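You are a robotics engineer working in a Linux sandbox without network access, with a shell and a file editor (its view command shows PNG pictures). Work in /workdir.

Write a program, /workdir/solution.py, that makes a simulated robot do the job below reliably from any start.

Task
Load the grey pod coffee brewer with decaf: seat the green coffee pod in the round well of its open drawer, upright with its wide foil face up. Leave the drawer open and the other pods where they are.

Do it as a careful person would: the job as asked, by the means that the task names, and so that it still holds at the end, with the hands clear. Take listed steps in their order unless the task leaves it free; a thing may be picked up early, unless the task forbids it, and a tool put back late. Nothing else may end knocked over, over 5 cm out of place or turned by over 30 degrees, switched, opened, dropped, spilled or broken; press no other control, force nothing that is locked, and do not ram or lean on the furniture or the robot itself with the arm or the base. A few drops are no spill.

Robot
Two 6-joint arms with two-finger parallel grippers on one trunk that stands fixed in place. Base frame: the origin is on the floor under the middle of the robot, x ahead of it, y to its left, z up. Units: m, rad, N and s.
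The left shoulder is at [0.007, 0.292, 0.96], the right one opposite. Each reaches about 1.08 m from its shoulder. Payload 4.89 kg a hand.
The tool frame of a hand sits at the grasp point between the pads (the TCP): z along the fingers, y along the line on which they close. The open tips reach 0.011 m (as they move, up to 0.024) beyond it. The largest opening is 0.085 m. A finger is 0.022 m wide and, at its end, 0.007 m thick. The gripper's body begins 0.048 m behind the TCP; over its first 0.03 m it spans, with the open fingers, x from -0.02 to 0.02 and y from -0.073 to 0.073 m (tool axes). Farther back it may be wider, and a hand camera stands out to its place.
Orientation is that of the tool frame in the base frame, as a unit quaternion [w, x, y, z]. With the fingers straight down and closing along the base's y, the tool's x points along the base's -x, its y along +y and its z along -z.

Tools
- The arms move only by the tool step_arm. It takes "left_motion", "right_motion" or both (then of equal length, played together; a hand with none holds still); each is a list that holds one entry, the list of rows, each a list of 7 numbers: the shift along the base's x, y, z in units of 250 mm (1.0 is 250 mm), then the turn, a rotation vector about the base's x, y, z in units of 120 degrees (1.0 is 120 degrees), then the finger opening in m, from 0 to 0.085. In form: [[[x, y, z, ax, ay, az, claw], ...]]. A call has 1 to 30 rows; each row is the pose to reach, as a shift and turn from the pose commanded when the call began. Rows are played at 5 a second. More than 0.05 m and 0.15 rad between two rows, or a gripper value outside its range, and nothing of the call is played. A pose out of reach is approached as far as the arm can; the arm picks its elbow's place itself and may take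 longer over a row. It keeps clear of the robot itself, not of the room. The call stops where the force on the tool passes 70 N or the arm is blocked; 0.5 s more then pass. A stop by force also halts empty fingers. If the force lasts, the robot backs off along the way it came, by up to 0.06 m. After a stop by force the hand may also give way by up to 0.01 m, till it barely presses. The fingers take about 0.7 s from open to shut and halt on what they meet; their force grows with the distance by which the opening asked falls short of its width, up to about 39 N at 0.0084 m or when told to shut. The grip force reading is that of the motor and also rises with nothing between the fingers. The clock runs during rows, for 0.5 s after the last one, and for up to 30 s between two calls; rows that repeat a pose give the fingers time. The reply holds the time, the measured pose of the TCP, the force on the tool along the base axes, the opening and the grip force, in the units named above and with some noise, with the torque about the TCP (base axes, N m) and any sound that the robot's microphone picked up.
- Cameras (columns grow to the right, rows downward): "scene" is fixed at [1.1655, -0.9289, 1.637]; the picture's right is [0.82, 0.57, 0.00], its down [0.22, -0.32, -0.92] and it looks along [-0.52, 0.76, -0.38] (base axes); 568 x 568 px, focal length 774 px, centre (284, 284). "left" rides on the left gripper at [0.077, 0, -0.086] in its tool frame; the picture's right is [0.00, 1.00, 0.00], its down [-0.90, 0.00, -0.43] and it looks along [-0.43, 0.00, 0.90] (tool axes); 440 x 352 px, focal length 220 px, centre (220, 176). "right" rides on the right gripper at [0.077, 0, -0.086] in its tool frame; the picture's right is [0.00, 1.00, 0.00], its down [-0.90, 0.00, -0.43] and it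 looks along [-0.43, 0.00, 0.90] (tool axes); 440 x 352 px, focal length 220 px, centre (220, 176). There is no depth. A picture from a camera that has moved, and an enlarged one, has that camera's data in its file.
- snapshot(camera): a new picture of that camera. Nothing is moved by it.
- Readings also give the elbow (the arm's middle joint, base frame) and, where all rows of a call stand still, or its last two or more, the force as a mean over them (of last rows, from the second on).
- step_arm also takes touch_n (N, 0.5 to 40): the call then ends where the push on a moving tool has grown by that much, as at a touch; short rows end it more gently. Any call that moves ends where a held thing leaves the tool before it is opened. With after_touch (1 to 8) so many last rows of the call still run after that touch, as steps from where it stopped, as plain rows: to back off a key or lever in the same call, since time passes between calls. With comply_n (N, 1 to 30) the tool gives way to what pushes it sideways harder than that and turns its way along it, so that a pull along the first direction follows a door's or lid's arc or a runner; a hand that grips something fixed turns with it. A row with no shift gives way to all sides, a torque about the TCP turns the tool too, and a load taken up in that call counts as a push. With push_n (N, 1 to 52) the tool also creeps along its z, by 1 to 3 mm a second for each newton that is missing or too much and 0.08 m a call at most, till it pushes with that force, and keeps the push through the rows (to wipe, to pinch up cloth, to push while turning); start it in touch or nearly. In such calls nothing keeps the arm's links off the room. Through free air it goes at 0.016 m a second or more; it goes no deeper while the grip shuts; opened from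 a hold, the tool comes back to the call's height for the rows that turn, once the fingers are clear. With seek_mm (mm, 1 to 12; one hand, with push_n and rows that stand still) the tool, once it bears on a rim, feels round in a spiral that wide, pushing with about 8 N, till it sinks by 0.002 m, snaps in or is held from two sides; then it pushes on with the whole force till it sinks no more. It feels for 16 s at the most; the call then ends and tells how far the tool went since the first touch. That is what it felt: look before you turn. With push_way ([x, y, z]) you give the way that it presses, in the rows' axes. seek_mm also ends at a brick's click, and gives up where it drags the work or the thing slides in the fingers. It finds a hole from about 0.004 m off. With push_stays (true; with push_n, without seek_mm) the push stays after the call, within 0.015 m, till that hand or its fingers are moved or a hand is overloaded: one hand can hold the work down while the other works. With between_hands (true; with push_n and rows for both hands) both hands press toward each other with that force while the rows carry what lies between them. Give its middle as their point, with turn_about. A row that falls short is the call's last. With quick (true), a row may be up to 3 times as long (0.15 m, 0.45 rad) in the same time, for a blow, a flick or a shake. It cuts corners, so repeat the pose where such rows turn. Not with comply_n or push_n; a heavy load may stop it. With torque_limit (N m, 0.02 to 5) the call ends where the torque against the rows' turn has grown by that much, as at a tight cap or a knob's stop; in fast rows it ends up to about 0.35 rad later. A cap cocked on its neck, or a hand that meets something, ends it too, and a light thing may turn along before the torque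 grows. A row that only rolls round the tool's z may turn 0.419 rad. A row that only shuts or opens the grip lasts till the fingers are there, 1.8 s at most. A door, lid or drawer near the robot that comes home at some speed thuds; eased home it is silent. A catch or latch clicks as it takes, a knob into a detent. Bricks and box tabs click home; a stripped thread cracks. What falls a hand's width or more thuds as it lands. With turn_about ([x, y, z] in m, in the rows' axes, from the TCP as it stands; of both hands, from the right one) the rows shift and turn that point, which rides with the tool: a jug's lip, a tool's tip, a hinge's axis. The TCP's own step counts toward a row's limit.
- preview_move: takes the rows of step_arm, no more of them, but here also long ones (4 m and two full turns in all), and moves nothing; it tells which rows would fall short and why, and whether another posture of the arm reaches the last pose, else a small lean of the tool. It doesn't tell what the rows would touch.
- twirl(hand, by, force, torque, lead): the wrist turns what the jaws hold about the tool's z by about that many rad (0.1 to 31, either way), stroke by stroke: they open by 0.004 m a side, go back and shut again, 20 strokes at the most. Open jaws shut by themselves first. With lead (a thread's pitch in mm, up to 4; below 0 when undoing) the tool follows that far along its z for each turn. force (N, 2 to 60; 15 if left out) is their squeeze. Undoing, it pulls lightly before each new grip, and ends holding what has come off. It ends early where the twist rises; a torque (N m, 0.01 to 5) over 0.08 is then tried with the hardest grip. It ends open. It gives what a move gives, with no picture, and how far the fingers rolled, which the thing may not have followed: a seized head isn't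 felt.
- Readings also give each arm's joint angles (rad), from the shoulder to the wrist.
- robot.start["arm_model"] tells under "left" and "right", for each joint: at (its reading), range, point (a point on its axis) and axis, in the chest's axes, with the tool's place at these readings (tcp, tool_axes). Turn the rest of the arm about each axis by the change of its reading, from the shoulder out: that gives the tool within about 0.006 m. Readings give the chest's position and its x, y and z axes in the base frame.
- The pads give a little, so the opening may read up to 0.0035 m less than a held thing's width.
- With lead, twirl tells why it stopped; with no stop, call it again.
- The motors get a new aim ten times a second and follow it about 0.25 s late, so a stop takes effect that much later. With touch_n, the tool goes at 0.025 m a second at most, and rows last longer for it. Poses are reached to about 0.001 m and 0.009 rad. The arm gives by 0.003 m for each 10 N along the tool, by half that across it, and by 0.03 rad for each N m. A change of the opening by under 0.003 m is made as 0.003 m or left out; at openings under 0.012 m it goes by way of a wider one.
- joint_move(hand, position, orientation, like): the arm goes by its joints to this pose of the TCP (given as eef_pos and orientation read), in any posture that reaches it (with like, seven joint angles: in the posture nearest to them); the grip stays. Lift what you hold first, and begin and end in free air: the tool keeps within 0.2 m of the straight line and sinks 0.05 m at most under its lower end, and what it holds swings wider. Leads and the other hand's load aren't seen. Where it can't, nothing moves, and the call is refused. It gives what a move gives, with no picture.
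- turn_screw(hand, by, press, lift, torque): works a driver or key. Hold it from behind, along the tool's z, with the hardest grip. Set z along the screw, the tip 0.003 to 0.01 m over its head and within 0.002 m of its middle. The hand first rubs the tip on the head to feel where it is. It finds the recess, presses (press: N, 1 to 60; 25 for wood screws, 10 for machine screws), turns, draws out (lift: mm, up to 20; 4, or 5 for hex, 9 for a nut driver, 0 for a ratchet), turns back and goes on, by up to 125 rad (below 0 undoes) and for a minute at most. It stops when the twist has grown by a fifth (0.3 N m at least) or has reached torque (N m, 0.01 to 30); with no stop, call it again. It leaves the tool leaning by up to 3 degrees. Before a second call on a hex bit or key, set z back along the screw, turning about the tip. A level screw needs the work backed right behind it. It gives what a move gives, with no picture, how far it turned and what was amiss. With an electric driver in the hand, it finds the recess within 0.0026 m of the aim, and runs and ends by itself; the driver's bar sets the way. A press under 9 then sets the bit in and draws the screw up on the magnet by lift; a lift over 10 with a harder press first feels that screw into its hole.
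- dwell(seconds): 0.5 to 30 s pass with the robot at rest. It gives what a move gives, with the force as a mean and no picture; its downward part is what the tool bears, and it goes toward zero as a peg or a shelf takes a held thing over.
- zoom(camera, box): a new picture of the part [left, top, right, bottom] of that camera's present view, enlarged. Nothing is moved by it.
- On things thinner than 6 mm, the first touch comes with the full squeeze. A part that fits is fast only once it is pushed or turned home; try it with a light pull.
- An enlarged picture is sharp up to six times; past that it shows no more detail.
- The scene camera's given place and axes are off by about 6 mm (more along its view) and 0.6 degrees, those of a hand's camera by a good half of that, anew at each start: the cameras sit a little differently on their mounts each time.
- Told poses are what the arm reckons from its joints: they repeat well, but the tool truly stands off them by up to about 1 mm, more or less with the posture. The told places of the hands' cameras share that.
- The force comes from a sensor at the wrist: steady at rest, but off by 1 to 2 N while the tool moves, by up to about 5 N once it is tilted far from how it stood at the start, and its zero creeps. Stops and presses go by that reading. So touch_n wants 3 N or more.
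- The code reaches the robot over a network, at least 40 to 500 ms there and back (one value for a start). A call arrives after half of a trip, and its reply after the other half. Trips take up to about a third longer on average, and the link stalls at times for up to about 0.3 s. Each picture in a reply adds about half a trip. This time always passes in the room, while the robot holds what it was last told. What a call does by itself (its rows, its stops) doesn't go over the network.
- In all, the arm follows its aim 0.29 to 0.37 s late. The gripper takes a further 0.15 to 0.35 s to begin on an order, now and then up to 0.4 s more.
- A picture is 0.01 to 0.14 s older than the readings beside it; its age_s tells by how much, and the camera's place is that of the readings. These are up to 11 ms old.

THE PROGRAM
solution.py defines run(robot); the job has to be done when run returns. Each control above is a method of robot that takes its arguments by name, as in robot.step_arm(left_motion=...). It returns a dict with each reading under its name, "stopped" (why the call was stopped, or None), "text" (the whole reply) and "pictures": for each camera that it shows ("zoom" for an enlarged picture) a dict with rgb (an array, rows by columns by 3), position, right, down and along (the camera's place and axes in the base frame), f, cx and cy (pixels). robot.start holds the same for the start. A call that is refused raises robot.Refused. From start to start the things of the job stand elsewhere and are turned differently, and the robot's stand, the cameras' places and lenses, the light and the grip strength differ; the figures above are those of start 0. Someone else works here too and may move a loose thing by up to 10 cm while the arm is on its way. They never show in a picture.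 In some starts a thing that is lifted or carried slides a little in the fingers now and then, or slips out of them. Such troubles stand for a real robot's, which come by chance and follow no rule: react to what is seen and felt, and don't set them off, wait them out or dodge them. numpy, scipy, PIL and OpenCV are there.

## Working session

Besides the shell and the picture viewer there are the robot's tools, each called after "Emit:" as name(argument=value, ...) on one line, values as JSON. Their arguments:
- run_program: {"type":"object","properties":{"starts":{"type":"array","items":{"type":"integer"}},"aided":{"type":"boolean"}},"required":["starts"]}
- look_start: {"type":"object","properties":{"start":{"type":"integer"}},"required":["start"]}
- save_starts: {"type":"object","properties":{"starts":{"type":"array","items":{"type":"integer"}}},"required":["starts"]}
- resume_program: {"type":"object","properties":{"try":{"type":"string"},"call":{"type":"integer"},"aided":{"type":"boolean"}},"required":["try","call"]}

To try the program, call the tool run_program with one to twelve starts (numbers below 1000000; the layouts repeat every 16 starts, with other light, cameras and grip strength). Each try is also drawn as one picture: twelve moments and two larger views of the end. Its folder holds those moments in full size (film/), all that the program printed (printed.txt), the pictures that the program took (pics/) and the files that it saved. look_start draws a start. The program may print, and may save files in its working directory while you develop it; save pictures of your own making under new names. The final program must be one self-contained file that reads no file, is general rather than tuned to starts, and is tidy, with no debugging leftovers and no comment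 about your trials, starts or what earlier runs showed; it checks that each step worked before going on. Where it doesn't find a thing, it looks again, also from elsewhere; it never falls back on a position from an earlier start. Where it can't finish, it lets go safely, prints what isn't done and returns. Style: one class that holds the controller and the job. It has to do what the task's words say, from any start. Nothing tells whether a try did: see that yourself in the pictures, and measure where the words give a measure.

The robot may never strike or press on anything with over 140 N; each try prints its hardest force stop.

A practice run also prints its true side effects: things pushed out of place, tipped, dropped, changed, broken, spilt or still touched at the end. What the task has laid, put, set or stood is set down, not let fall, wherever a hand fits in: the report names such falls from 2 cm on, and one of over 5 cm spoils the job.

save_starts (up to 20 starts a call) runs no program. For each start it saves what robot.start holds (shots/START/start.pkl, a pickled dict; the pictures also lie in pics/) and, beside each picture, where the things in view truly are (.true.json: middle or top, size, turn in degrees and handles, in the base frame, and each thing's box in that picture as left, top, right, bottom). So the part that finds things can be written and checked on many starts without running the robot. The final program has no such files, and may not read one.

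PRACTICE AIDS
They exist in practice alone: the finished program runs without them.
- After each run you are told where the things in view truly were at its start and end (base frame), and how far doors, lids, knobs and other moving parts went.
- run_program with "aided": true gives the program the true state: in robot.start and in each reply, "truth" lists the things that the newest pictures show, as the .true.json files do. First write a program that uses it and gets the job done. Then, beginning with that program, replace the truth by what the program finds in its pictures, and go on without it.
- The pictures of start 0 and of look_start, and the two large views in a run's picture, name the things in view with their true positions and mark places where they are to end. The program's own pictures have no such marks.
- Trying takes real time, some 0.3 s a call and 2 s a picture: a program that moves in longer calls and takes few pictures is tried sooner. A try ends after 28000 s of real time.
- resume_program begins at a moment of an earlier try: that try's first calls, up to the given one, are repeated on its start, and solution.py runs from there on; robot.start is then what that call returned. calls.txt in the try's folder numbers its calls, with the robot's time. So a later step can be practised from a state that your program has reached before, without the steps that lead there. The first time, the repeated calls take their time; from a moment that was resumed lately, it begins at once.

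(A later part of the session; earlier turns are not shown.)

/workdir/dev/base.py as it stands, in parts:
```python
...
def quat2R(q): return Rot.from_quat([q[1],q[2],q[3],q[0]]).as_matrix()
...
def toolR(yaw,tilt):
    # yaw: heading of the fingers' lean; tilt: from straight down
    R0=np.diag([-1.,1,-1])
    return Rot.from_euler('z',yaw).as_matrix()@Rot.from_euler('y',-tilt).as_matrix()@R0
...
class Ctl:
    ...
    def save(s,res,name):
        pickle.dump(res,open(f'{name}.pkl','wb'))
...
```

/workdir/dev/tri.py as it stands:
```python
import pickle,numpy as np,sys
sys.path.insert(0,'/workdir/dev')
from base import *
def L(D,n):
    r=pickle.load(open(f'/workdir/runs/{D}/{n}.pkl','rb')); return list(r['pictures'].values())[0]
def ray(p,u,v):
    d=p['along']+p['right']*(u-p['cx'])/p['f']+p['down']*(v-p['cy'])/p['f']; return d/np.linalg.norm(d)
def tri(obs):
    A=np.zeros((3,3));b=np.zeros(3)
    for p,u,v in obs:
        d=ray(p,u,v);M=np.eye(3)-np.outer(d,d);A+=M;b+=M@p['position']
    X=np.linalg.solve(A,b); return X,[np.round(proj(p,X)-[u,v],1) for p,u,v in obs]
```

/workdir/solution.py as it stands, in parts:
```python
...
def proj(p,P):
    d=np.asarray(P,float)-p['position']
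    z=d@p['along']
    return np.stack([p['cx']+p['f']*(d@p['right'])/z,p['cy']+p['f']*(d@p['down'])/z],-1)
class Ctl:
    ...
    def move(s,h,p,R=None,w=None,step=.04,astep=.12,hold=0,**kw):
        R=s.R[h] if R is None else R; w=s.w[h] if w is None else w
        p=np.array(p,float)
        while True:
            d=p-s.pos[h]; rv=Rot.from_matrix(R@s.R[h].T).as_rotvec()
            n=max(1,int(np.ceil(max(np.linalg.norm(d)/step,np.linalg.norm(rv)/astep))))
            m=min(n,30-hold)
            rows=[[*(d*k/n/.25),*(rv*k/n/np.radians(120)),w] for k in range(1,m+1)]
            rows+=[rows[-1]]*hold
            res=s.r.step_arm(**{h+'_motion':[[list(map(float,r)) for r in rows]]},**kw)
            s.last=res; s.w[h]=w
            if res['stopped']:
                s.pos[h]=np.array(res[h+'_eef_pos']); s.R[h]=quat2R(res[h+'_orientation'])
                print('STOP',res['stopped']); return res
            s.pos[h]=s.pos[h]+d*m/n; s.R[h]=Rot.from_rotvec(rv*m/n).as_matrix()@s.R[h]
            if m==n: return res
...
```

```bash
cd /workdir; python3 - <<'E'
import sys; sys.path.insert(0,'/workdir/dev')
from tri import *
p=L('004_start1','g1')
def ony(p,u,v,y):
    d=ray(p,u,v); return p['position']+d*(y-p['position'][1])/d[1]
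T=np.array([0.4003,-0.1997,1.0597])
for n,u,v,dy in [('box far lo',269,143,.015),('box far hi',269,178,.015),('box near',251,143,.015),('cam',141,160,.015),('cam',148,143,.015),('cam',170,152,.015),('cam',162,169,.015),('base l',194,165,0),('base r',248,165,0),('top',220,331,0),('w l',192,280,0),('w r',253,280,0),('w1 end',97,272,0),('w1 a',120,243,0),('w1 b',120,299,0),('tip',226,56,.05),('knuckle',212,140,.04),('knuckle',239,140,.04)]:
    print(n,np.round((ony(p,u,v,T[1]+dy)-T)*1e3))
# room lines from the start pictures
import pickle
def S(s,c): return pickle.load(open(f'/workdir/shots/{s}/start.pkl','rb'))['pictures'][c]
def onz(p,u,v,z):
    d=ray(p,u,v); return np.round(p['position']+d*(z-p['position'][2])/d[2],3)
q=S(1,'left')
print('counter edge',onz(q,100,51,.92),onz(q,341,51,.92),'wall',onz(q,100,279,.92),onz(q,290,276,.92))
q=S(1,'scene'); print('shelf corner',onz(q,107,128,1.5),onz(q,107,170,1.47),onz(q,60,15,1.5))
q=S(6,'scene'); print('shelf',onz(q,160,150,1.47),onz(q,0,25,1.47))
q=S(4,'scene'); print('shelf (-.05)',onz(q,78,217,1.5),onz(q,107,90,1.5))
q=S(5,'scene'); print('shelf (-.05)',onz(q,122,192,1.5),onz(q,78,122,1.5))
q=S(0,'scene'); q2=S(8,'scene'); print('mast',tri([(q,50,385),(q2,85,343)]))
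q=S(7,'scene'); print('mast',onz(q,83,452,.96),onz(S(0,'scene'),50,385,.96),onz(S(0,'scene'),50,385,.9),onz(S(7,'scene'),83,452,.9))
E
```

```text
box far lo [55. 15. 80.]
box far hi [ 56.  15. 121.]
box near [34. 15. 80.]
cam [-95.  15. 101.]
cam [-86.  15.  81.]
cam [-61.  15.  91.]
cam [-70.  15. 111.]
base l [-33.   0. 106.]
base r [ 33.   0. 106.]
top [ -1.   0. 308.]
w l [-35.   0. 246.]
w r [ 39.   0. 246.]
w1 end [-150.    0.  236.]
w1 a [-122.    0.  201.]
w1 b [-122.    0.  269.]
tip [  3.  50. -11.]
knuckle [-12.  40.  79.]
knuckle [18. 40. 79.]
counter edge [ 0.263 -0.186  0.92 ] [0.265 0.329 0.92 ] wall [ 0.956 -0.35   0.92 ] [0.944 0.311 0.92 ]
shelf corner [0.664 0.339 1.5  ] [0.66  0.261 1.47 ] [ 0.972 10.483  1.5  ]
shelf [ 0.695 -0.491  1.47 ] [0.646 0.393 1.47 ]
shelf (-.05) [0.719 0.365 1.5  ] [ 0.722 -0.779  1.5  ]
shelf (-.05) [0.733 0.41  1.5  ] [ 0.735 -0.136  1.5  ]
mast (array([-0.21302035,  0.08461015,  0.71378778]), [array([-1.6, -3.9]), array([1.3, 3.1])])
mast [ 0.049 -0.183  0.96 ] [ 0.168 -0.193  0.96 ] [ 0.079 -0.128  0.9  ] [ 0.005 -0.116  0.9  ]
```

```bash
cd /workdir; cat > dev/kin.py <<'E'
JOINTS=[0,1,3,4,5,6]
def arm_chain(model,q):
    """Joint points (N,6,3), joint axes, tool place and tool axes for angles q (N,6), chest axes."""
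    N=len(q); R=np.tile(np.eye(3),(N,1,1)); t=np.zeros((N,3)); pts=[];axs=[]
    for k,j in enumerate(JOINTS):
        p=np.array(model['point'][j]); a=np.array(model['axis'][j]); a=a/np.linalg.norm(a)
        pts.append(R@p+t); axs.append(R@a)
        S=Rot.from_rotvec(np.outer(q[:,k]-model['at'][j],a)).as_matrix()
        t=t+np.einsum('nij,nj->ni',R,p-S@p); R=R@S
    return np.stack(pts,1),np.stack(axs,1),R@np.array(model['tcp'])+t,R@np.array(model['tool_axes']).T
def arm_solve(model,q,P,Rg,it=4):
    for _ in range(it):
        pts,axs,p,R=arm_chain(model,q)
        e=np.concatenate([P-p,0.3*Rot.from_matrix(Rg@R.transpose(0,2,1)).as_rotvec()],1)
        J=np.concatenate([np.cross(axs,p[:,None]-pts),0.3*axs],2)
        q=q+np.clip(np.linalg.solve(J@J.transpose(0,2,1)+1e-5*np.eye(6),J@e[...,None])[...,0],-.4,.4)
    return q,np.linalg.norm(e,axis=1)
E
cat dev/base.py dev/kin.py > dev/lib0.py; python3 - <<'E'
import sys; sys.path.insert(0,'/workdir/dev')
from lib0 import *
np.set_printoptions(precision=2,suppress=True,linewidth=160)
for s in [7,11,15,0,3]:
    d=pickle.load(open(f'/workdir/shots/{s}/start.pkl','rb')); m=d['arm_model']['right']
    T=[t for t in json.load(open(f'/workdir/shots/{s}/pics/000_scene.true.json'))['things']]
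    pod=np.array([t for t in T if t['name']=='coffee pod'][0]['centre']); dr=[t for t in T if t['name']=='pod drawer'][0]
    C=np.array(d['chest position']); H=np.radians(np.arange(-120,181,30.))
    q=np.tile(np.array(m['at'])[JOINTS],(len(H),1)); p0=np.array(d['right_eef_pos'])
    for k in np.linspace(0,1,30):
        Rg=np.array([toolR(h*k,np.radians(30)*k) for h in H]); P=p0+(pod+[0,0,.03]-p0)*k
        q,e=arm_solve(m,q,P-C,Rg)
    print(s,pod)
    if s in(7,11,0):
      pts,_,_,_=arm_chain(m,q)
      for h,a,b,pp in zip(np.degrees(H),q,e,pts): print('  ',round(h),a,round(b,3),'elbow',pp[2]+C,'w1',pp[3]+C,'w2',pp[4]+C)
E
```

```text
7 [ 0.3  -0.23  0.94]
   -120 [ 0.45 -0.11  2.1   1.55  1.86  2.61] 0.0 elbow [ 0.01 -0.43  1.38] w1 [ 0.34 -0.28  1.22] w2 [ 0.28 -0.17  1.22]
   -90 [ 0.56 -0.19  2.2   1.72  2.01  2.2 ] 0.0 elbow [-0.01 -0.46  1.38] w1 [ 0.29 -0.27  1.21] w2 [ 0.22 -0.16  1.21]
   -60 [ 0.62 -0.31  2.36  1.99  2.09  1.68] 0.0 elbow [-0.05 -0.49  1.36] w1 [ 0.23 -0.29  1.18] w2 [ 0.16 -0.18  1.18]
   -30 [ 0.58 -0.46  2.53  2.32  2.03  1.04] 0.0 elbow [-0.1  -0.52  1.34] w1 [ 0.19 -0.33  1.15] w2 [ 0.12 -0.22  1.15]
   0 [ 0.36 -0.67  2.66  2.49  1.75  0.31] 0.0 elbow [-0.19 -0.51  1.29] w1 [ 0.14 -0.38  1.13] w2 [ 0.1  -0.26  1.13]
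   30 [-0.04 -0.93  2.7   2.22  1.3  -0.5 ] 0.0 elbow [-0.28 -0.4   1.21] w1 [ 0.1  -0.41  1.14] w2 [ 0.11 -0.29  1.14]
   60 [-0.3  -0.92  2.62  1.83  1.06 -1.31] 0.0 elbow [-0.26 -0.31  1.22] w1 [ 0.11 -0.43  1.17] w2 [ 0.15 -0.31  1.17]
   90 [-0.29 -0.67  2.49  1.66  1.07 -1.9 ] 0.0 elbow [-0.19 -0.34  1.29] w1 [ 0.17 -0.45  1.2 ] w2 [ 0.21 -0.32  1.2 ]
   120 [-0.17 -0.43  2.35  1.56  1.18 -2.33] 0.0 elbow [-0.11 -0.38  1.35] w1 [ 0.25 -0.45  1.21] w2 [ 0.27 -0.32  1.21]
   150 [-0.02 -0.25  2.21  1.49  1.33 -2.69] 0.0 elbow [-0.05 -0.41  1.37] w1 [ 0.32 -0.42  1.22] w2 [ 0.32 -0.29  1.22]
   180 [ 0.15 -0.14  2.11  1.45  1.5  -3.01] 0.0 elbow [-0.   -0.42  1.38] w1 [ 0.36 -0.37  1.23] w2 [ 0.34 -0.24  1.23]
11 [ 0.37 -0.44  0.94]
   -120 [-0.13 -0.22  2.25  1.81  2.05  2.02] 0.0 elbow [-0.03 -0.4   1.38] w1 [ 0.32 -0.45  1.2 ] w2 [ 0.33 -0.32  1.2 ]
   -90 [-0.1  -0.35  2.41  2.12  2.09  1.45] 0.0 elbow [-0.08 -0.4   1.36] w1 [ 0.26 -0.43  1.17] w2 [ 0.27 -0.31  1.17]
   -60 [-0.2  -0.52  2.58  2.43  1.96  0.78] 0.0 elbow [-0.14 -0.37  1.33] w1 [ 0.19 -0.44  1.14] w2 [ 0.22 -0.31  1.14]
   -30 [-0.49 -0.75  2.69  2.46  1.59  0.03] 0.0 elbow [-0.19 -0.28  1.27] w1 [ 0.13 -0.45  1.13] w2 [ 0.19 -0.34  1.13]
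   0 [-0.87 -0.95  2.68  2.09  1.18 -0.8 ] 0.0 elbow [-0.16 -0.15  1.21] w1 [ 0.09 -0.45  1.14] w2 [ 0.19 -0.37  1.14]
   30 [-1.02 -0.82  2.58  1.78  1.05 -1.54] 0.0 elbow [-0.1  -0.15  1.25] w1 [ 0.11 -0.48  1.18] w2 [ 0.21 -0.41  1.18]
   60 [-0.96 -0.56  2.44  1.63  1.1  -2.06] 0.0 elbow [-0.07 -0.23  1.32] w1 [ 0.15 -0.54  1.2 ] w2 [ 0.25 -0.46  1.2 ]
   90 [-0.82 -0.35  2.29  1.54  1.22 -2.47] 0.0 elbow [-0.03 -0.31  1.36] w1 [ 0.22 -0.58  1.22] w2 [ 0.31 -0.49  1.22]
   120 [-0.67 -0.2   2.16  1.47  1.38 -2.81] 0.0 elbow [-0.   -0.36  1.38] w1 [ 0.28 -0.59  1.23] w2 [ 0.36 -0.49  1.23]
   150 [-0.51 -0.11  2.08  1.45  1.56 -3.13] 0.0 elbow [ 0.02 -0.39  1.38] w1 [ 0.34 -0.57  1.23] w2 [ 0.4  -0.46  1.23]
   180 [-0.36 -0.09  2.07  1.48  1.75 -3.45] 0.0 elbow [ 0.03 -0.4   1.38] w1 [ 0.37 -0.53  1.23] w2 [ 0.41 -0.41  1.23]
15 [ 0.33 -0.1   0.94]
0 [ 0.77 -0.15  0.94]
   -120 [0.29 1.01 0.48 1.09 1.92 2.46] 0.0 elbow [ 0.4  -0.31  1.19] w1 [ 0.78 -0.2   1.22] w2 [ 0.74 -0.08  1.22]
   -90 [0.33 0.81 0.89 1.52 2.06 1.95] 0.0 elbow [ 0.35 -0.31  1.25] w1 [ 0.72 -0.19  1.2 ] w2 [ 0.68 -0.07  1.2 ]
   -60 [0.34 0.67 1.23 2.   2.08 1.36] 0.0 elbow [ 0.31 -0.33  1.29] w1 [ 0.66 -0.2   1.17] w2 [ 0.61 -0.08  1.17]
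   -30 [0.3  0.57 1.47 2.41 1.95 0.75] 0.0 elbow [ 0.28 -0.35  1.32] w1 [ 0.61 -0.24  1.14] w2 [ 0.57 -0.12  1.14]
   0 [0.22 0.51 1.6  2.62 1.68 0.19] 0.0 elbow [ 0.26 -0.37  1.33] w1 [ 0.59 -0.3   1.13] w2 [ 0.56 -0.17  1.13]
   30 [ 0.12  0.49  1.63  2.6   1.37 -0.36] 0.0 elbow [ 0.26 -0.39  1.34] w1 [ 0.59 -0.35  1.13] w2 [ 0.58 -0.22  1.13]
   60 [ 0.04  0.52  1.53  2.35  1.13 -0.94] 0.0 elbow [ 0.27 -0.4   1.33] w1 [ 0.62 -0.39  1.15] w2 [ 0.61 -0.26  1.15]
   90 [ 0.02  0.6   1.31  1.92  1.05 -1.55] 0.0 elbow [ 0.3  -0.41  1.31] w1 [ 0.67 -0.4   1.18] w2 [ 0.67 -0.28  1.18]
   120 [ 0.03  0.75  0.98  1.47  1.11 -2.12] 0.0 elbow [ 0.35 -0.4   1.27] w1 [ 0.74 -0.39  1.21] w2 [ 0.73 -0.26  1.21]
   150 [ 0.09  0.95  0.58  1.09  1.28 -2.6 ] 0.0 elbow [ 0.4  -0.38  1.21] w1 [ 0.79 -0.35  1.22] w2 [ 0.78 -0.22  1.22]
   180 [ 0.16  1.24 -0.02  0.71  1.49 -3.01] 0.004 elbow [ 0.46 -0.35  1.1 ] w1 [ 0.82 -0.29  1.23] w2 [ 0.8  -0.17  1.23]
3 [ 0.67 -0.09  0.94]
```

```bash
cd /workdir; cat dev/lib0.py > solution.py; cat >> solution.py <<'E'
def run(robot):
    c=Ctl(robot); h='right'; D=[]
    T=robot.start['truth']
    dr=[t for t in T if t['name']=='pod drawer'][0]
    a=np.radians(round(np.degrees(np.arctan2(-dr['axis'][1],-dr['axis'][0]))))
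    U=-np.array([np.cos(a),np.sin(a),0]); seat=np.array(dr['centre'])-U*0.0205; seat[2]=1.182
    S=[t for t in T if t['name']=='pod seat']
    if S: seat=np.array(S[0]['top'])
    st={'P':np.array([t for t in T if t['name']=='coffee pod'][0]['centre']),'t':None}
    def pod(res):
        L=[t for t in res.get('truth',[]) if t['name']=='coffee pod' and t['yaw']!=180.0]
        if L: st['t']=L[0]; st['P']=np.array(L[0]['centre'])
        return st['t']
    def brief(n,r):
        t=pod(r)
        print(n,r['t'],r[h+'_eef_pos'],'Fz',r[h+'_force'][2],'w',r[h+'_width'],'g',r[h+'_grip_force'],(r['stopped'] or '')[:60],t and (t['centre'],t['tilt']),r.get('sound',''),flush=True)
    def shot(n,P=None,half=60,full=True):
        r=robot.snapshot(camera=h); pic=r['pictures'][h]; pod(r)
        e=dict(name=n,pic=pic,read={k:v for k,v in c.last.items() if k!='pictures'},pod=st['t'],seat=seat,head=a,truth=r.get('truth'))
        if P is not None:
            u,v=proj(pic,P); u=np.clip(u,half*1.25,440-half*1.25); v=np.clip(v,half,352-half)
            e['zoom']=robot.zoom(camera=h,box=[int(u-half*1.25),int(v-half),int(u+half*1.25),int(v+half)])['pictures']['zoom']
        D.append(e); pickle.dump(D,open('data.pkl','wb'))
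    def view(target,yaw,tilt,dist):
        R=toolR(yaw,tilt); d=R@np.array([-np.sin(.24),0,np.cos(.24)])
        return target-d*dist-R@np.array([.077,0,-.086]),R
    c.move('left',[0.28,0.38,1.40])
    tilt=np.radians(30); wall=a-np.radians(24)
    for i,(dy,t,dist) in enumerate([(0,12,.28),(-30,30,.30),(0,45,.25)]):
        p,R=view(seat+U*.01+[0,0,.03],a+np.radians(dy),np.radians(t),dist)
        c.move(h,p,R); shot(f'brewer{i}',seat+U*.01+[0,0,.02],75)
    m=robot.start['arm_model'][h]; C=np.array(robot.start['chest position'])
    mid=seat+U*.17+[0,0,.13]
    c.move(h,mid,toolR(a,tilt))
    H=wall+np.radians(np.arange(-120,121,15.))
    q=np.tile(np.array(c.last[h+'_joint angles'])[JOINTS],(len(H),1))
    for k in np.linspace(0,1,30):
        q,e=arm_solve(m,q,mid+(st['P']+[0,0,.03]-mid)*k-C,np.array([toolR(a+(x-a)*k,tilt) for x in H]))
    yaw=H[np.argmin(abs(H-wall)+20*np.maximum(0,q[:,2]-2.3)+1e3*e)]; R=toolR(yaw,tilt); print('yaw',np.degrees(yaw))
    for k in range(3):
        P=st['P'].copy(); G=P+[0,0,.0205]-R[:,2]*.009
        c.move(h,G-R[:,2]*.08+[0,0,.03],R); shot('pod0',P,45)
        if np.linalg.norm(st['P']-P)>.003: print('moved',st['P']-P); continue
        c.move(h,G-R[:,2]*.045,R,step=.02); shot('pod1',P,60)
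        if np.linalg.norm(st['P']-P)>.003: print('moved late',st['P']-P); continue
        break
    c.move(h,G,R,w=.07,step=.015); shot('pod2')
    brief('close',c.move(h,G,w=.0395,hold=1))
    def lost(): return c.last[h+'_width']<.042
    Ri=toolR(a,tilt); I=seat+[0,0,.041]-Ri[:,2]*.009
    for n,p,Rr,step,z in [('lift',G+[0,0,.03],R,.01,1),('lift2',G+[0,0,.08],R,.02,0),('low',[*mid[:2],G[2]+.08],Ri,.03,0),('mid',mid,Ri,.03,1),('over',I+[0,0,.075],Ri,.02,1),('near',I+[0,0,.035],Ri,.01,1)]:
        r=c.move(h,p,Rr,step=step); brief(n,r)
        if r['stopped'] or lost():
            print(r['text']); brief('after',robot.dwell(seconds=1)); shot('lost'); brief('after',robot.dwell(seconds=2)); return
        if z: shot(n,c.pos[h]+c.R[h][:,2]*.03,80)
    brief('seat',c.move(h,I-[0,0,.004],step=.005,touch_n=4)); shot('seat')
    brief('open',c.move(h,c.pos[h],w=.06,hold=1))
    brief('back',c.move(h,c.pos[h]-Ri[:,2]*.06,step=.015)); shot('back',seat+[0,0,.03],75)
    p,R=view(seat+U*.01+[0,0,.03],a,np.radians(12),.28); c.move(h,p,R,w=.085); shot('end',seat+[0,0,.03],60); brief('end',c.last)
E
```

```text
(no output)
```

Emit:
run_program(starts=[0,7], aided=true)

```text
start 0: the program ran to its end; ended at 28 s after 24 calls; force stops 0; side effects: none; picture: runs/006_start0/film.png
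truly, at the start (base frame, m): coffee pod middle [0.768, -0.154, 0.94], turned 147.0 degrees; pod seat top [0.72, 0.178, 1.182], turned -21.0 degrees; large cup button middle [0.686, 0.267, 1.203], slid to -0.0 (shut 0.0, open 0.004); pod drawer middle [0.713, 0.159, 1.194], slid to 0.085 (shut 0.0, open 0.085); small cup button middle [0.699, 0.3, 1.203], slid to -0.0 (shut 0.0, open 0.004); wine glass middle [0.793, 0.228, 1.373], turned -135.0 degrees
truly, at the end (base frame, m): coffee pod middle [0.768, -0.154, 0.94], turned 147.0 degrees; pod seat top [0.72, 0.178, 1.182], turned -21.0 degrees
truly, parts that move: large cup button slides from 0 (shut) to 4 (open) mm: -0 at the start, -0 to -0 on the way, -0 at the end; pod drawer slides from 0 (shut) to 85 (open) mm: 85 at the start, 85 to 85 on the way, 85 at the end; small cup button slides from 0 (shut) to 4 (open) mm: -0 at the start, -0 to -0 on the way, -0 at the end; coffee drawer slides from 0 (shut) to 420 (open) mm: 0 at the start, 0 to 0 on the way, 0 at the end
yaw 44.99999999999999
close 21.4 [0.5699, -0.3303, 0.9796] Fz 1.4 w 0.0393 g 0.0  ([0.768, -0.154, 0.94], 0) 
lift 23.1 [0.5699, -0.3302, 1.0098] Fz 0.7 w 0.0393 g 0.0  ([0.768, -0.154, 0.94], 0) 
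t: 23.1
left_eef_pos: [0.2801, 0.3792, 1.3996]
left_orientation: [-0.001, 0.0, 1.0, 0.0]
left_force: [-0.8, -0.4, -0.7]
left_wrist_torque: [0.06, -0.12, 0.0]
left_width: 0.0852
left_grip_force: 0.1
left_joint angles: [-0.459, -0.431, 0.0, 1.147, 0.714, 1.571, -0.459]
left_elbow: [-0.0959, 0.335, 1.346]
right_eef_pos: [0.5699, -0.3302, 1.0098]
right_orientation: [0.166, -0.065, 0.976, 0.123]
right_force: [0.2, 0.1, 0.7]
right_wrist_torque: [-0.1, 0.07, -0.05]
right_width: 0.0393
right_grip_force: 0.0
right_joint angles: [-0.251, -0.075, 0.0, 2.115, 2.292, 1.236, -0.34]
right_elbow: [0.031, -0.405, 1.3839]
right joints allow a turn about the tool's z of: [3.316, -2.618]
chest position: [0.0001, 0.0001, 0.96]
chest axes: [[1.0, 0.0, -0.0001], [0.0, 1.0, 0.0], [0.0001, 0.0, 1.0]]
after 24.9 [0.5697, -0.3301, 1.0101] Fz 0.7 w 0.0393 g 0.2  ([0.768, -0.154, 0.94], 0) 
after 28.0 [0.5697, -0.3301, 1.0102] Fz 0.8 w 0.0393 g 0.0  ([0.768, -0.154, 0.94], 0)

start 7: the program ran to its end; ended at 29 s after 24 calls; force stops 0; side effects: none; picture: runs/006_start7/film.png
truly, at the start (base frame, m): coffee pod middle [0.303, -0.231, 0.94], turned 127.0 degrees; pod seat top [0.635, 0.116, 1.182], turned -66.0 degrees; pod drawer middle [0.616, 0.108, 1.194], slid to 0.085 (shut 0.0, open 0.085); wine glass middle [0.722, 0.1, 1.373], turned 180.0 degrees; large cup button middle [0.674, 0.203, 1.203], slid to -0.0 (shut 0.0, open 0.004); wine glass middle [0.715, -0.01, 1.373], turned 180.0 degrees; small cup button middle [0.706, 0.217, 1.203], slid to -0.0 (shut 0.0, open 0.004); wine glass middle [0.725, -0.12, 1.373], turned 180.0 degrees; stoneware mug middle [0.763, 0.233, 1.546], turned -80.0 degrees
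truly, at the end (base frame, m): coffee pod middle [0.303, -0.231, 0.94], turned 127.0 degrees; pod seat top [0.635, 0.116, 1.182], turned -66.0 degrees; coffee pod middle [0.45, -0.204, 0.94], turned 180.0 degrees; coffee pod middle [0.55, -0.304, 0.94], turned 180.0 degrees; top cutlery drawer middle [0.486, -0.54, 0.718], slid to 0.0 (shut 0.0, open 0.42)
truly, parts that move: pod drawer slides from 0 (shut) to 85 (open) mm: 85 at the start, 85 to 85 on the way, 85 at the end; large cup button slides from 0 (shut) to 4 (open) mm: -0 at the start, -0 to -0 on the way, -0 at the end; small cup button slides from 0 (shut) to 4 (open) mm: -0 at the start, -0 to -0 on the way, -0 at the end; top cutlery drawer slides from 0 (shut) to 420 (open) mm: 0 at the start, 0 to 0 on the way, 0 at the end
yaw -75.0
close 22.3 [0.2215, -0.316, 0.9667] Fz 0.4 w 0.0392 g 0.0  ([0.303, -0.231, 0.94], 0) 
lift 24.0 [0.2212, -0.3162, 0.9967] Fz -0.6 w 0.0392 g 0.0  ([0.303, -0.231, 0.94], 0) 
t: 24.0
left_eef_pos: [0.2799, 0.3797, 1.3999]
left_orientation: [0.0, 0.0, 1.0, 0.0]
left_force: [0.0, 0.2, -0.1]
left_wrist_torque: [-0.03, -0.02, 0.0]
left_width: 0.0851
left_grip_force: 0.1
left_joint angles: [-0.463, -0.433, 0.0, 1.147, 0.714, 1.571, -0.464]
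left_elbow: [-0.096, 0.3341, 1.346]
right_eef_pos: [0.2212, -0.3162, 0.9967]
right_orientation: [0.19, 0.64, 0.732, -0.132]
right_force: [-1.0, 1.1, -0.6]
right_wrist_torque: [-0.16, -0.13, 0.07]
right_width: 0.0392
right_grip_force: 0.0
right_joint angles: [0.431, -0.709, 0.0, 2.435, 1.632, 2.028, 1.89]
right_elbow: [-0.194, -0.529, 1.283]
right joints allow a turn about the tool's z of: [1.047, -4.887]
chest position: [-0.0001, 0.0, 0.96]
chest axes: [[1.0, 0.0, 0.0], [0.0, 1.0, 0.0], [0.0, 0.0, 1.0]]
after 25.7 [0.2213, -0.3162, 0.9967] Fz -0.5 w 0.0392 g 0.0  ([0.303, -0.231, 0.94], 0) 
after 28.7 [0.2213, -0.3162, 0.9967] Fz -0.4 w 0.0392 g 0.1  ([0.303, -0.231, 0.94], 0)
```

```bash
cd /workdir; python3 - <<'E'
import pickle,sys; sys.path.insert(0,'dev')
from lib0 import *
for s in (0,7):
    D=pickle.load(open(f'runs/006_start{s}/data.pkl','rb'))
    for e in D:
        r=e['read']; R=quat2R(r['right_orientation'])
        print(e['name'],r['right_eef_pos'],'tilt',np.degrees(np.arccos(-R[2,2])).round(1),'yaw',np.degrees(np.arctan2(R[1,2],R[0,2])).round(1),r['right_joint angles'],[l for l in r['text'].split('\n') if not l.startswith(('left_','right_','chest','t:','right joints'))])
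E
cat runs/006_start0/calls.txt | tr '\n' ';'
```

```text
brewer0 [0.5108, -0.0313, 1.4079] tilt 6.2 yaw 51.0 [0.466, 0.56, 0.0, 0.061, 0.719, 1.525, -0.086] ['right hand out of reach, approached as far as the arm can: row 7 (row 7: joint 3 at its end (1 is at the shoulder); short by 0.038 m and 0.087 rad)']
brewer1 [0.4444, -0.0659, 1.4035] tilt 23.9 yaw 34.0 [0.459, -0.056, 0.0, 1.091, 1.447, 1.517, 0.449] []
brewer2 [0.4852, -0.0961, 1.3472] tilt 39.0 yaw 65.7 [0.136, -0.192, 0.0, 1.456, 1.669, 1.009, -0.291] []
pod0 [0.5413, -0.3589, 1.0792] tilt 23.9 yaw 40.3 [-0.342, -0.223, 0.0, 2.04, 2.035, 1.211, -0.435] []
pod1 [0.5533, -0.3466, 1.0192] tilt 23.9 yaw 40.3 [-0.302, -0.133, 0.0, 2.135, 2.234, 1.223, -0.393] []
pod2 [0.5698, -0.33, 0.9794] tilt 23.8 yaw 40.5 [-0.25, -0.031, 0.0, 2.164, 2.382, 1.236, -0.34] []
lost [0.5699, -0.3302, 1.0098] tilt 23.9 yaw 40.3 [-0.251, -0.075, 0.0, 2.115, 2.292, 1.236, -0.34] []
brewer0 [0.5199, 0.0108, 1.3939] tilt 8.5 yaw 22.4 [0.548, 0.602, 0.0, 0.063, 0.812, 1.595, 0.253] ['right hand out of reach, approached as far as the arm can: row 8 (row 8: joint 3 at its end (1 is at the shoulder); short by 0.041 m and 0.052 rad)']
brewer1 [0.4486, 0.0333, 1.3911] tilt 26.9 yaw -6.7 [0.78, 0.229, 0.0, 0.798, 1.333, 1.932, 0.956] []
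brewer2 [0.4554, -0.0174, 1.3342] tilt 41.6 yaw 23.2 [0.616, -0.148, 0.0, 1.541, 2.107, 1.71, 0.272] []
pod0 [0.2111, -0.2768, 1.0661] tilt 26.8 yaw -75.7 [0.606, -0.62, 0.0, 2.208, 1.415, 2.007, 2.082] []
pod1 [0.2162, -0.2948, 1.0056] tilt 26.9 yaw -75.8 [0.531, -0.651, 0.0, 2.382, 1.592, 2.019, 1.998] []
pod2 [0.2219, -0.3167, 0.9663] tilt 26.8 yaw -76.2 [0.429, -0.684, 0.0, 2.506, 1.73, 2.03, 1.888] []
lost [0.2212, -0.3162, 0.9967] tilt 26.8 yaw -76.0 [0.431, -0.709, 0.0, 2.435, 1.632, 2.028, 1.89] []
1 2.4 s step_arm;2 4.8 s step_arm;3 5.0 s snapshot;4 5.3 s zoom;5 7.5 s step_arm;6 7.8 s snapshot;7 8.1 s zoom;8 10.1 s step_arm;9 10.3 s snapshot;10 10.7 s zoom;11 12.2 s step_arm;12 15.0 s step_arm;13 15.2 s snapshot;14 15.6 s zoom;15 17.3 s step_arm;16 17.6 s snapshot;17 17.9 s zoom;18 19.5 s step_arm;19 19.7 s snapshot;20 21.4 s step_arm;21 23.1 s step_arm;22 24.9 s dwell;23 25.1 s snapshot;24 28.0 s dwell;
```

```bash
cd /workdir; python3 - <<'E'
import re
s=open('solution.py').read()
s=s.replace("""        p=np.array(p,float)
        while True:""","""        p=np.array(p,float)
        s.pos[h]=np.array(s.last[h+'_eef_pos']); s.R[h]=quat2R(s.last[h+'_orientation'])
        while True:""")
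s=s.replace("""            s.last=res; s.w[h]=w
""","""            s.last=res; s.w[h]=w
            for l in res['text'].split('\\n'):
                if not l.startswith(('left_','right_','chest','t:','right joints','left joints')): print('  >>',l)
""")
s=s.replace("[(0,12,.28),(-30,30,.30),(0,45,.25)]","[(0,25,.26),(-30,35,.30),(0,48,.25)]").replace("a,np.radians(12),.28)","a,np.radians(25),.26)")
s=s.replace("print(r['text']); brief('after'","brief('after'")
open('solution.py','w').write(s)
E
cp solution.py dev/aided1.py
```

```text
(no output)
```

Emit:
run_program(starts=[0,7], aided=true)

```text
start 0: the program ran to its end; ended at 47 s after 43 calls; force stops 0; side effects: none; picture: runs/007_start0/film.png
truly, at the start (base frame, m): coffee pod middle [0.768, -0.154, 0.94], turned 147.0 degrees; pod seat top [0.72, 0.178, 1.182], turned -21.0 degrees; large cup button middle [0.686, 0.267, 1.203], slid to -0.0 (shut 0.0, open 0.004); pod drawer middle [0.713, 0.159, 1.194], slid to 0.085 (shut 0.0, open 0.085); small cup button middle [0.699, 0.3, 1.203], slid to -0.0 (shut 0.0, open 0.004); wine glass middle [0.793, 0.228, 1.373], turned -135.0 degrees
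truly, at the end (base frame, m): coffee pod middle [0.719, 0.177, 1.202], turned 171.0 degrees; pod seat top [0.72, 0.178, 1.182], turned -21.0 degrees; pod drawer middle [0.713, 0.159, 1.194], slid to 0.0848 (shut 0.0, open 0.085); wine glass middle [0.793, 0.228, 1.373], turned -135.0 degrees; large cup button middle [0.686, 0.267, 1.203], slid to -0.0 (shut 0.0, open 0.004); wine glass middle [0.866, 0.145, 1.373], turned -135.0 degrees; small cup button middle [0.699, 0.3, 1.203], slid to -0.0 (shut 0.0, open 0.004); wine glass middle [0.863, 0.297, 1.373], turned -135.0 degrees; wine glass middle [0.951, 0.074, 1.373], turned -135.0 degrees; stoneware mug middle [0.858, 0.217, 1.546], turned 15.0 degrees; stoneware mug middle [0.728, 0.351, 1.546], turned -35.0 degrees; pod coffee brewer middle [0.836, 0.322, 1.082], turned -21.0 degrees; drinking glass middle [0.919, 0.106, 1.56], turned -135.0 degrees; brewer water tank middle [0.903, 0.333, 1.033], turned -21.0 degrees; stoneware mug middle [0.788, 0.457, 1.546], turned 115.0 degrees
truly, parts that move: large cup button slides from 0 (shut) to 4 (open) mm: -0 at the start, -0 to -0 on the way, -0 at the end; pod drawer slides from 0 (shut) to 85 (open) mm: 85 at the start, 84.8 to 85 on the way, 84.8 at the end; small cup button slides from 0 (shut) to 4 (open) mm: -0 at the start, -0 to -0 on the way, -0 at the end; coffee drawer slides from 0 (shut) to 420 (open) mm: 0 at the start, 0 to 0 on the way, 0 at the end
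  >> right hand out of reach, approached as far as the arm can: row 10 (row 10: joint 3 at its end (1 is at the shoulder); short by 0.039 m and 0.105 rad)
yaw 44.99999999999999
close 21.9 [0.7641, -0.1573, 0.9685] Fz 1.1 w 0.0435 g 18.7  ([0.768, -0.154, 0.941], 0) 
lift 24.5 [0.7644, -0.1569, 0.9982] Fz 0.2 w 0.0435 g 19.1  ([0.768, -0.154, 0.97], 0) 
lift2 26.6 [0.765, -0.1575, 1.0479] Fz 0.7 w 0.0435 g 19.1  ([0.769, -0.154, 1.02], 0) 
low 28.8 [0.6593, 0.0187, 1.0481] Fz 0.8 w 0.0435 g 19.3  ([0.661, 0.024, 1.02], 0) 
mid 31.4 [0.6591, 0.0197, 1.3117] Fz 0.6 w 0.0435 g 19.1  ([0.661, 0.024, 1.284], 0) 
  >> right hand out of reach, approached as far as the arm can: row 7 (row 7: joint 3 at its end (1 is at the shoulder); short by 0.016 m and 0.0 rad)
over 34.5 [0.6994, 0.1255, 1.3077] Fz 0.6 w 0.0432 g 18.0  ([0.7, 0.13, 1.281], 3) 
  >> right hand out of reach, approached as far as the arm can: row 4 (row 4: joint 3 at its end (1 is at the shoulder); short by 0.01 m and 0.0 rad)
near 36.8 [0.7058, 0.1448, 1.2882] Fz 0.4 w 0.0432 g 17.5  ([0.707, 0.149, 1.261], 3) 
  >> stopped in row 10 (right hand): the force on the tool changed by as much as was asked; the commanded pose now lies on the row's line, as far along as the tool got
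STOP stopped in row 10 (right hand): the force on the tool changed by as much as was asked; the commanded pose now lies on the row's line, as far along as the tool got
seat 40.3 [0.7128, 0.1612, 1.2536] Fz 1.4 w 0.0432 g 18.5 stopped in row 10 (right hand): the force on the tool change ([0.713, 0.165, 1.227], 3) 
open 42.3 [0.7128, 0.1611, 1.2537] Fz 1.3 w 0.06 g 0.0  ([0.719, 0.177, 1.202], 82) 
back 44.1 [0.7013, 0.132, 1.3039] Fz 1.1 w 0.06 g 0.0  ([0.719, 0.177, 1.202], 82) 
  >> right hand out of reach, approached as far as the arm can: row 1 (row 1: joint 3 at its end (1 is at the shoulder); short by 0.035 m and 0.052 rad)
end 46.4 [0.7012, 0.1321, 1.304] Fz 1.0 w 0.0848 g 0.0  ([0.719, 0.177, 1.202], 82)

start 7: the program ran to its end; ended at 55 s after 52 calls; force stops 0; side effects: none; picture: runs/007_start7/film.png
truly, at the start (base frame, m): coffee pod middle [0.303, -0.231, 0.94], turned 127.0 degrees; pod seat top [0.635, 0.116, 1.182], turned -66.0 degrees; pod drawer middle [0.616, 0.108, 1.194], slid to 0.085 (shut 0.0, open 0.085); wine glass middle [0.722, 0.1, 1.373], turned 180.0 degrees; large cup button middle [0.674, 0.203, 1.203], slid to -0.0 (shut 0.0, open 0.004); wine glass middle [0.715, -0.01, 1.373], turned 180.0 degrees; small cup button middle [0.706, 0.217, 1.203], slid to -0.0 (shut 0.0, open 0.004); wine glass middle [0.725, -0.12, 1.373], turned 180.0 degrees; stoneware mug middle [0.763, 0.233, 1.546], turned -80.0 degrees
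truly, at the end (base frame, m): coffee pod middle [0.635, 0.116, 1.202], turned -137.0 degrees; pod seat top [0.635, 0.116, 1.182], turned -66.0 degrees; wine glass middle [0.722, 0.1, 1.373], turned 180.0 degrees; wine glass middle [0.715, -0.01, 1.373], turned 180.0 degrees; pod drawer middle [0.616, 0.108, 1.194], slid to 0.085 (shut 0.0, open 0.085); large cup button middle [0.674, 0.203, 1.203], slid to -0.0 (shut 0.0, open 0.004); wine glass middle [0.82, 0.1, 1.373], turned 180.0 degrees; small cup button middle [0.706, 0.217, 1.203], slid to -0.0 (shut 0.0, open 0.004); wine glass middle [0.725, -0.12, 1.373], turned 180.0 degrees; stoneware mug middle [0.763, 0.233, 1.546], turned -80.0 degrees; pod coffee brewer middle [0.819, 0.137, 1.082], turned -66.0 degrees
truly, parts that move: pod drawer slides from 0 (shut) to 85 (open) mm: 85 at the start, 85 to 85 on the way, 85 at the end; large cup button slides from 0 (shut) to 4 (open) mm: -0 at the start, -0 to -0 on the way, -0 at the end; small cup button slides from 0 (shut) to 4 (open) mm: -0 at the start, -0 to -0 on the way, -0 at the end; coffee drawer slides from 0 (shut) to 420 (open) mm: 0 at the start, 0 to 0 on the way, 0 at the end; top cutlery drawer slides from 0 (shut) to 420 (open) mm: 0 at the start, 0 to 0 on the way, 0 at the end
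yaw -75.0
moved late [ 0.064 -0.045  0.001]
moved [ 0.006 -0.004 -0.001]
close 28.3 [0.3717, -0.2758, 0.9684] Fz 0.7 w 0.0435 g 17.8  ([0.373, -0.28, 0.941], 0) 
lift 29.7 [0.3718, -0.2757, 0.9978] Fz -0.6 w 0.0435 g 17.8  ([0.373, -0.28, 0.97], 0) 
lift2 31.9 [0.372, -0.2756, 1.0485] Fz -0.5 w 0.0435 g 18.3  ([0.373, -0.28, 1.021], 0) 
low 35.8 [0.48, 0.0475, 1.0482] Fz 0.9 w 0.0435 g 18.2  ([0.484, 0.05, 1.02], 0) 
mid 38.4 [0.4794, 0.0465, 1.3123] Fz -0.2 w 0.0435 g 18.2  ([0.484, 0.048, 1.285], 0) 
over 41.8 [0.6306, 0.1141, 1.3059] Fz 0.5 w 0.0435 g 17.7  ([0.635, 0.116, 1.278], 0) 
near 44.4 [0.6309, 0.1143, 1.2654] Fz 0.8 w 0.0435 g 17.8  ([0.635, 0.116, 1.238], 0) 
  >> stopped in row 8 (right hand): the force on the tool changed by as much as was asked; the commanded pose now lies on the row's line, as far along as the tool got
STOP stopped in row 8 (right hand): the force on the tool changed by as much as was asked; the commanded pose now lies on the row's line, as far along as the tool got
seat 47.8 [0.6313, 0.1144, 1.2304] Fz 1.5 w 0.0435 g 18.3 stopped in row 8 (right hand): the force on the tool changed ([0.635, 0.116, 1.203], 0) 
open 49.8 [0.6314, 0.1145, 1.2304] Fz 0.8 w 0.0605 g 0.0  ([0.635, 0.116, 1.202], 0) 
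back 51.6 [0.6037, 0.1018, 1.2823] Fz 0.1 w 0.0605 g 0.2  ([0.635, 0.116, 1.202], 0) 
end 53.8 [0.5735, 0.0883, 1.3693] Fz 0.0 w 0.0851 g 0.0  ([0.635, 0.116, 1.202], 0)
```

```bash
cd /workdir; python3 - <<'E'
import sys; sys.path.insert(0,'/workdir/dev')
from lib0 import *
np.set_printoptions(precision=2,suppress=True,linewidth=160)
for s,seat,a in [(0,[.72,.178,1.182],69),(2,[.635,.166,1.182],24),(3,[.685,.116,1.182],24)]:
  for h in ['right','left']:
    d=pickle.load(open(f'/workdir/shots/{s}/start.pkl','rb')); m=d['arm_model'][h]
    C=np.array(d['chest position']); p0=np.array(d[h+'_eef_pos'])
    print(s,h,'elbow angle; cols: heading offset -24,-12,0,12 at z+.049, then at z+.115')
    for t in [25,30,35,40,45]:
        out=[]
        for dz in (.049,.115):
            H=np.radians(a+np.array([-24,-12,0,12.])); q=np.tile(np.array(m['at'])[JOINTS],(len(H),1))
            for k in np.linspace(0,1,30):
                Rg=np.array([toolR(x*k,np.radians(t)*k) for x in H]); P=p0+(np.array(seat)+[0,0,dz]-p0)*k
                q,e=arm_solve(m,q,P-C,Rg)
            out+=list(np.where(e<1e-3,q[:,2],-1))
        print('   ',t,np.array(out),q[2])
E
```

```text
0 right elbow angle; cols: heading offset -24,-12,0,12 at z+.049, then at z+.115
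    25 [-1. -1. -1. -1. -1. -1. -1. -1.] [ 0.51  1.21 -0.26  0.89  1.3  -0.65]
    30 [ 0.44  0.39  0.24 -1.   -1.   -1.   -1.   -1.  ] [ 0.49  1.3  -0.4   0.91  1.23 -0.63]
    35 [ 0.64  0.6   0.5   0.3   0.19  0.04 -1.   -1.  ] [ 0.48  1.32 -0.35  1.05  1.18 -0.63]
    40 [ 0.78  0.75  0.67  0.51  0.5   0.45  0.29 -1.  ] [ 0.46  0.81  0.29  1.66  1.12 -0.61]
    45 [0.9  0.87 0.79 0.66 0.67 0.63 0.52 0.28] [ 0.45  0.71  0.52  1.87  1.07 -0.59]
0 left elbow angle; cols: heading offset -24,-12,0,12 at z+.049, then at z+.115
    25 [ 0.95  0.83  0.68  0.49  0.68  0.5   0.18 -1.  ] [0.31 0.73 0.18 0.95 2.01 1.5 ]
    30 [ 1.01  0.88  0.71  0.48  0.76  0.58  0.27 -1.  ] [0.33 0.7  0.27 0.99 2.09 1.53]
    35 [ 1.07  0.92  0.73  0.47  0.84  0.65  0.34 -1.  ] [0.36 0.68 0.34 1.03 2.18 1.56]
    40 [ 1.13  0.97  0.76  0.46  0.92  0.72  0.4  -1.  ] [0.38 0.66 0.4  1.05 2.27 1.59]
    45 [ 1.19  1.02  0.79  0.46  0.99  0.78  0.46 -1.  ] [0.4  0.65 0.46 1.07 2.36 1.62]
2 right elbow angle; cols: heading offset -24,-12,0,12 at z+.049, then at z+.115
    25 [ 0.5   0.62  0.7   0.74 -1.   -1.    0.29  0.37] [0.66 0.74 0.29 1.46 1.67 0.22]
    30 [0.65 0.76 0.83 0.87 0.16 0.43 0.54 0.6 ] [0.67 0.63 0.54 1.68 1.69 0.22]
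    35 [0.76 0.88 0.95 0.99 0.44 0.61 0.71 0.76] [0.67 0.55 0.71 1.86 1.72 0.21]
    40 [0.86 0.98 1.05 1.09 0.6  0.75 0.84 0.89] [0.68 0.5  0.84 2.03 1.74 0.2 ]
    45 [0.95 1.06 1.14 1.18 0.72 0.86 0.95 1.  ] [0.69 0.47 0.95 2.19 1.76 0.19]
2 left elbow angle; cols: heading offset -24,-12,0,12 at z+.049, then at z+.115
    25 [1.42 1.38 1.32 1.25 1.22 1.18 1.12 1.04] [0.31 0.18 1.12 1.63 1.86 0.68]
    30 [1.5  1.45 1.39 1.31 1.31 1.26 1.2  1.11] [0.33 0.15 1.2  1.74 1.92 0.68]
    35 [1.57 1.52 1.46 1.37 1.4  1.34 1.27 1.17] [0.36 0.12 1.27 1.86 1.98 0.68]
    40 [1.64 1.59 1.52 1.42 1.48 1.42 1.34 1.24] [0.38 0.1  1.34 1.97 2.05 0.67]
    45 [1.71 1.65 1.58 1.47 1.55 1.49 1.41 1.3 ] [0.4  0.09 1.41 2.1  2.11 0.65]
3 right elbow angle; cols: heading offset -24,-12,0,12 at z+.049, then at z+.115
    25 [ 0.54  0.64  0.7   0.73 -1.    0.11  0.3   0.35] [0.56 0.74 0.3  1.47 1.63 0.13]
    30 [0.68 0.78 0.84 0.87 0.27 0.46 0.55 0.59] [0.57 0.62 0.55 1.69 1.64 0.13]
    35 [0.8  0.9  0.96 0.99 0.5  0.64 0.72 0.76] [0.57 0.55 0.72 1.88 1.66 0.13]
    40 [0.9  1.   1.06 1.09 0.66 0.78 0.85 0.89] [0.58 0.5  0.85 2.04 1.67 0.12]
    45 [0.99 1.09 1.15 1.18 0.77 0.89 0.97 1.  ] [0.58 0.46 0.97 2.2  1.68 0.11]
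3 left elbow angle; cols: heading offset -24,-12,0,12 at z+.049, then at z+.115
    25 [1.21 1.17 1.1  1.01 1.   0.94 0.86 0.75] [0.36 0.37 0.86 1.55 1.87 0.73]
    30 [1.3  1.25 1.17 1.07 1.1  1.04 0.96 0.84] [0.39 0.33 0.96 1.67 1.94 0.73]
    35 [1.38 1.32 1.24 1.14 1.2  1.13 1.04 0.92] [0.41 0.3  1.04 1.79 2.01 0.73]
    40 [1.46 1.4  1.31 1.2  1.29 1.22 1.12 0.99] [0.43 0.28 1.12 1.91 2.07 0.71]
    45 [1.53 1.46 1.37 1.25 1.37 1.3  1.2  1.06] [0.45 0.26 1.2  2.03 2.14 0.69]
```

```bash
cd /workdir; cat > dev/mont2.py <<'E'
import pickle,sys,numpy as np
from PIL import Image
cols=int(sys.argv[1]); ims=[]
for spec in sys.argv[2:]:
    run,names=spec.split(':')
    D=pickle.load(open(f'/workdir/runs/{run}/data.pkl','rb'))
    for n in names.split(','):
        z=n.endswith('+'); e=[e for e in D if e['name']==n.rstrip('+')][-1]
        ims.append(Image.fromarray(e['zoom' if z else 'pic']['rgb']))
w,h=440,352
im=Image.new('RGB',(w*cols,h*((len(ims)+cols-1)//cols)))
for i,x in enumerate(ims): im.paste(x,((i%cols)*w,(i//cols)*h))
im.save('/workdir/pics/a.png')
E
python3 dev/mont2.py 4 007_start7:brewer0+,brewer1+,brewer2+,lift+,mid,over,near,back+,end+,seat 007_start0:back+,brewer2+
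```

```text
(no output)
```

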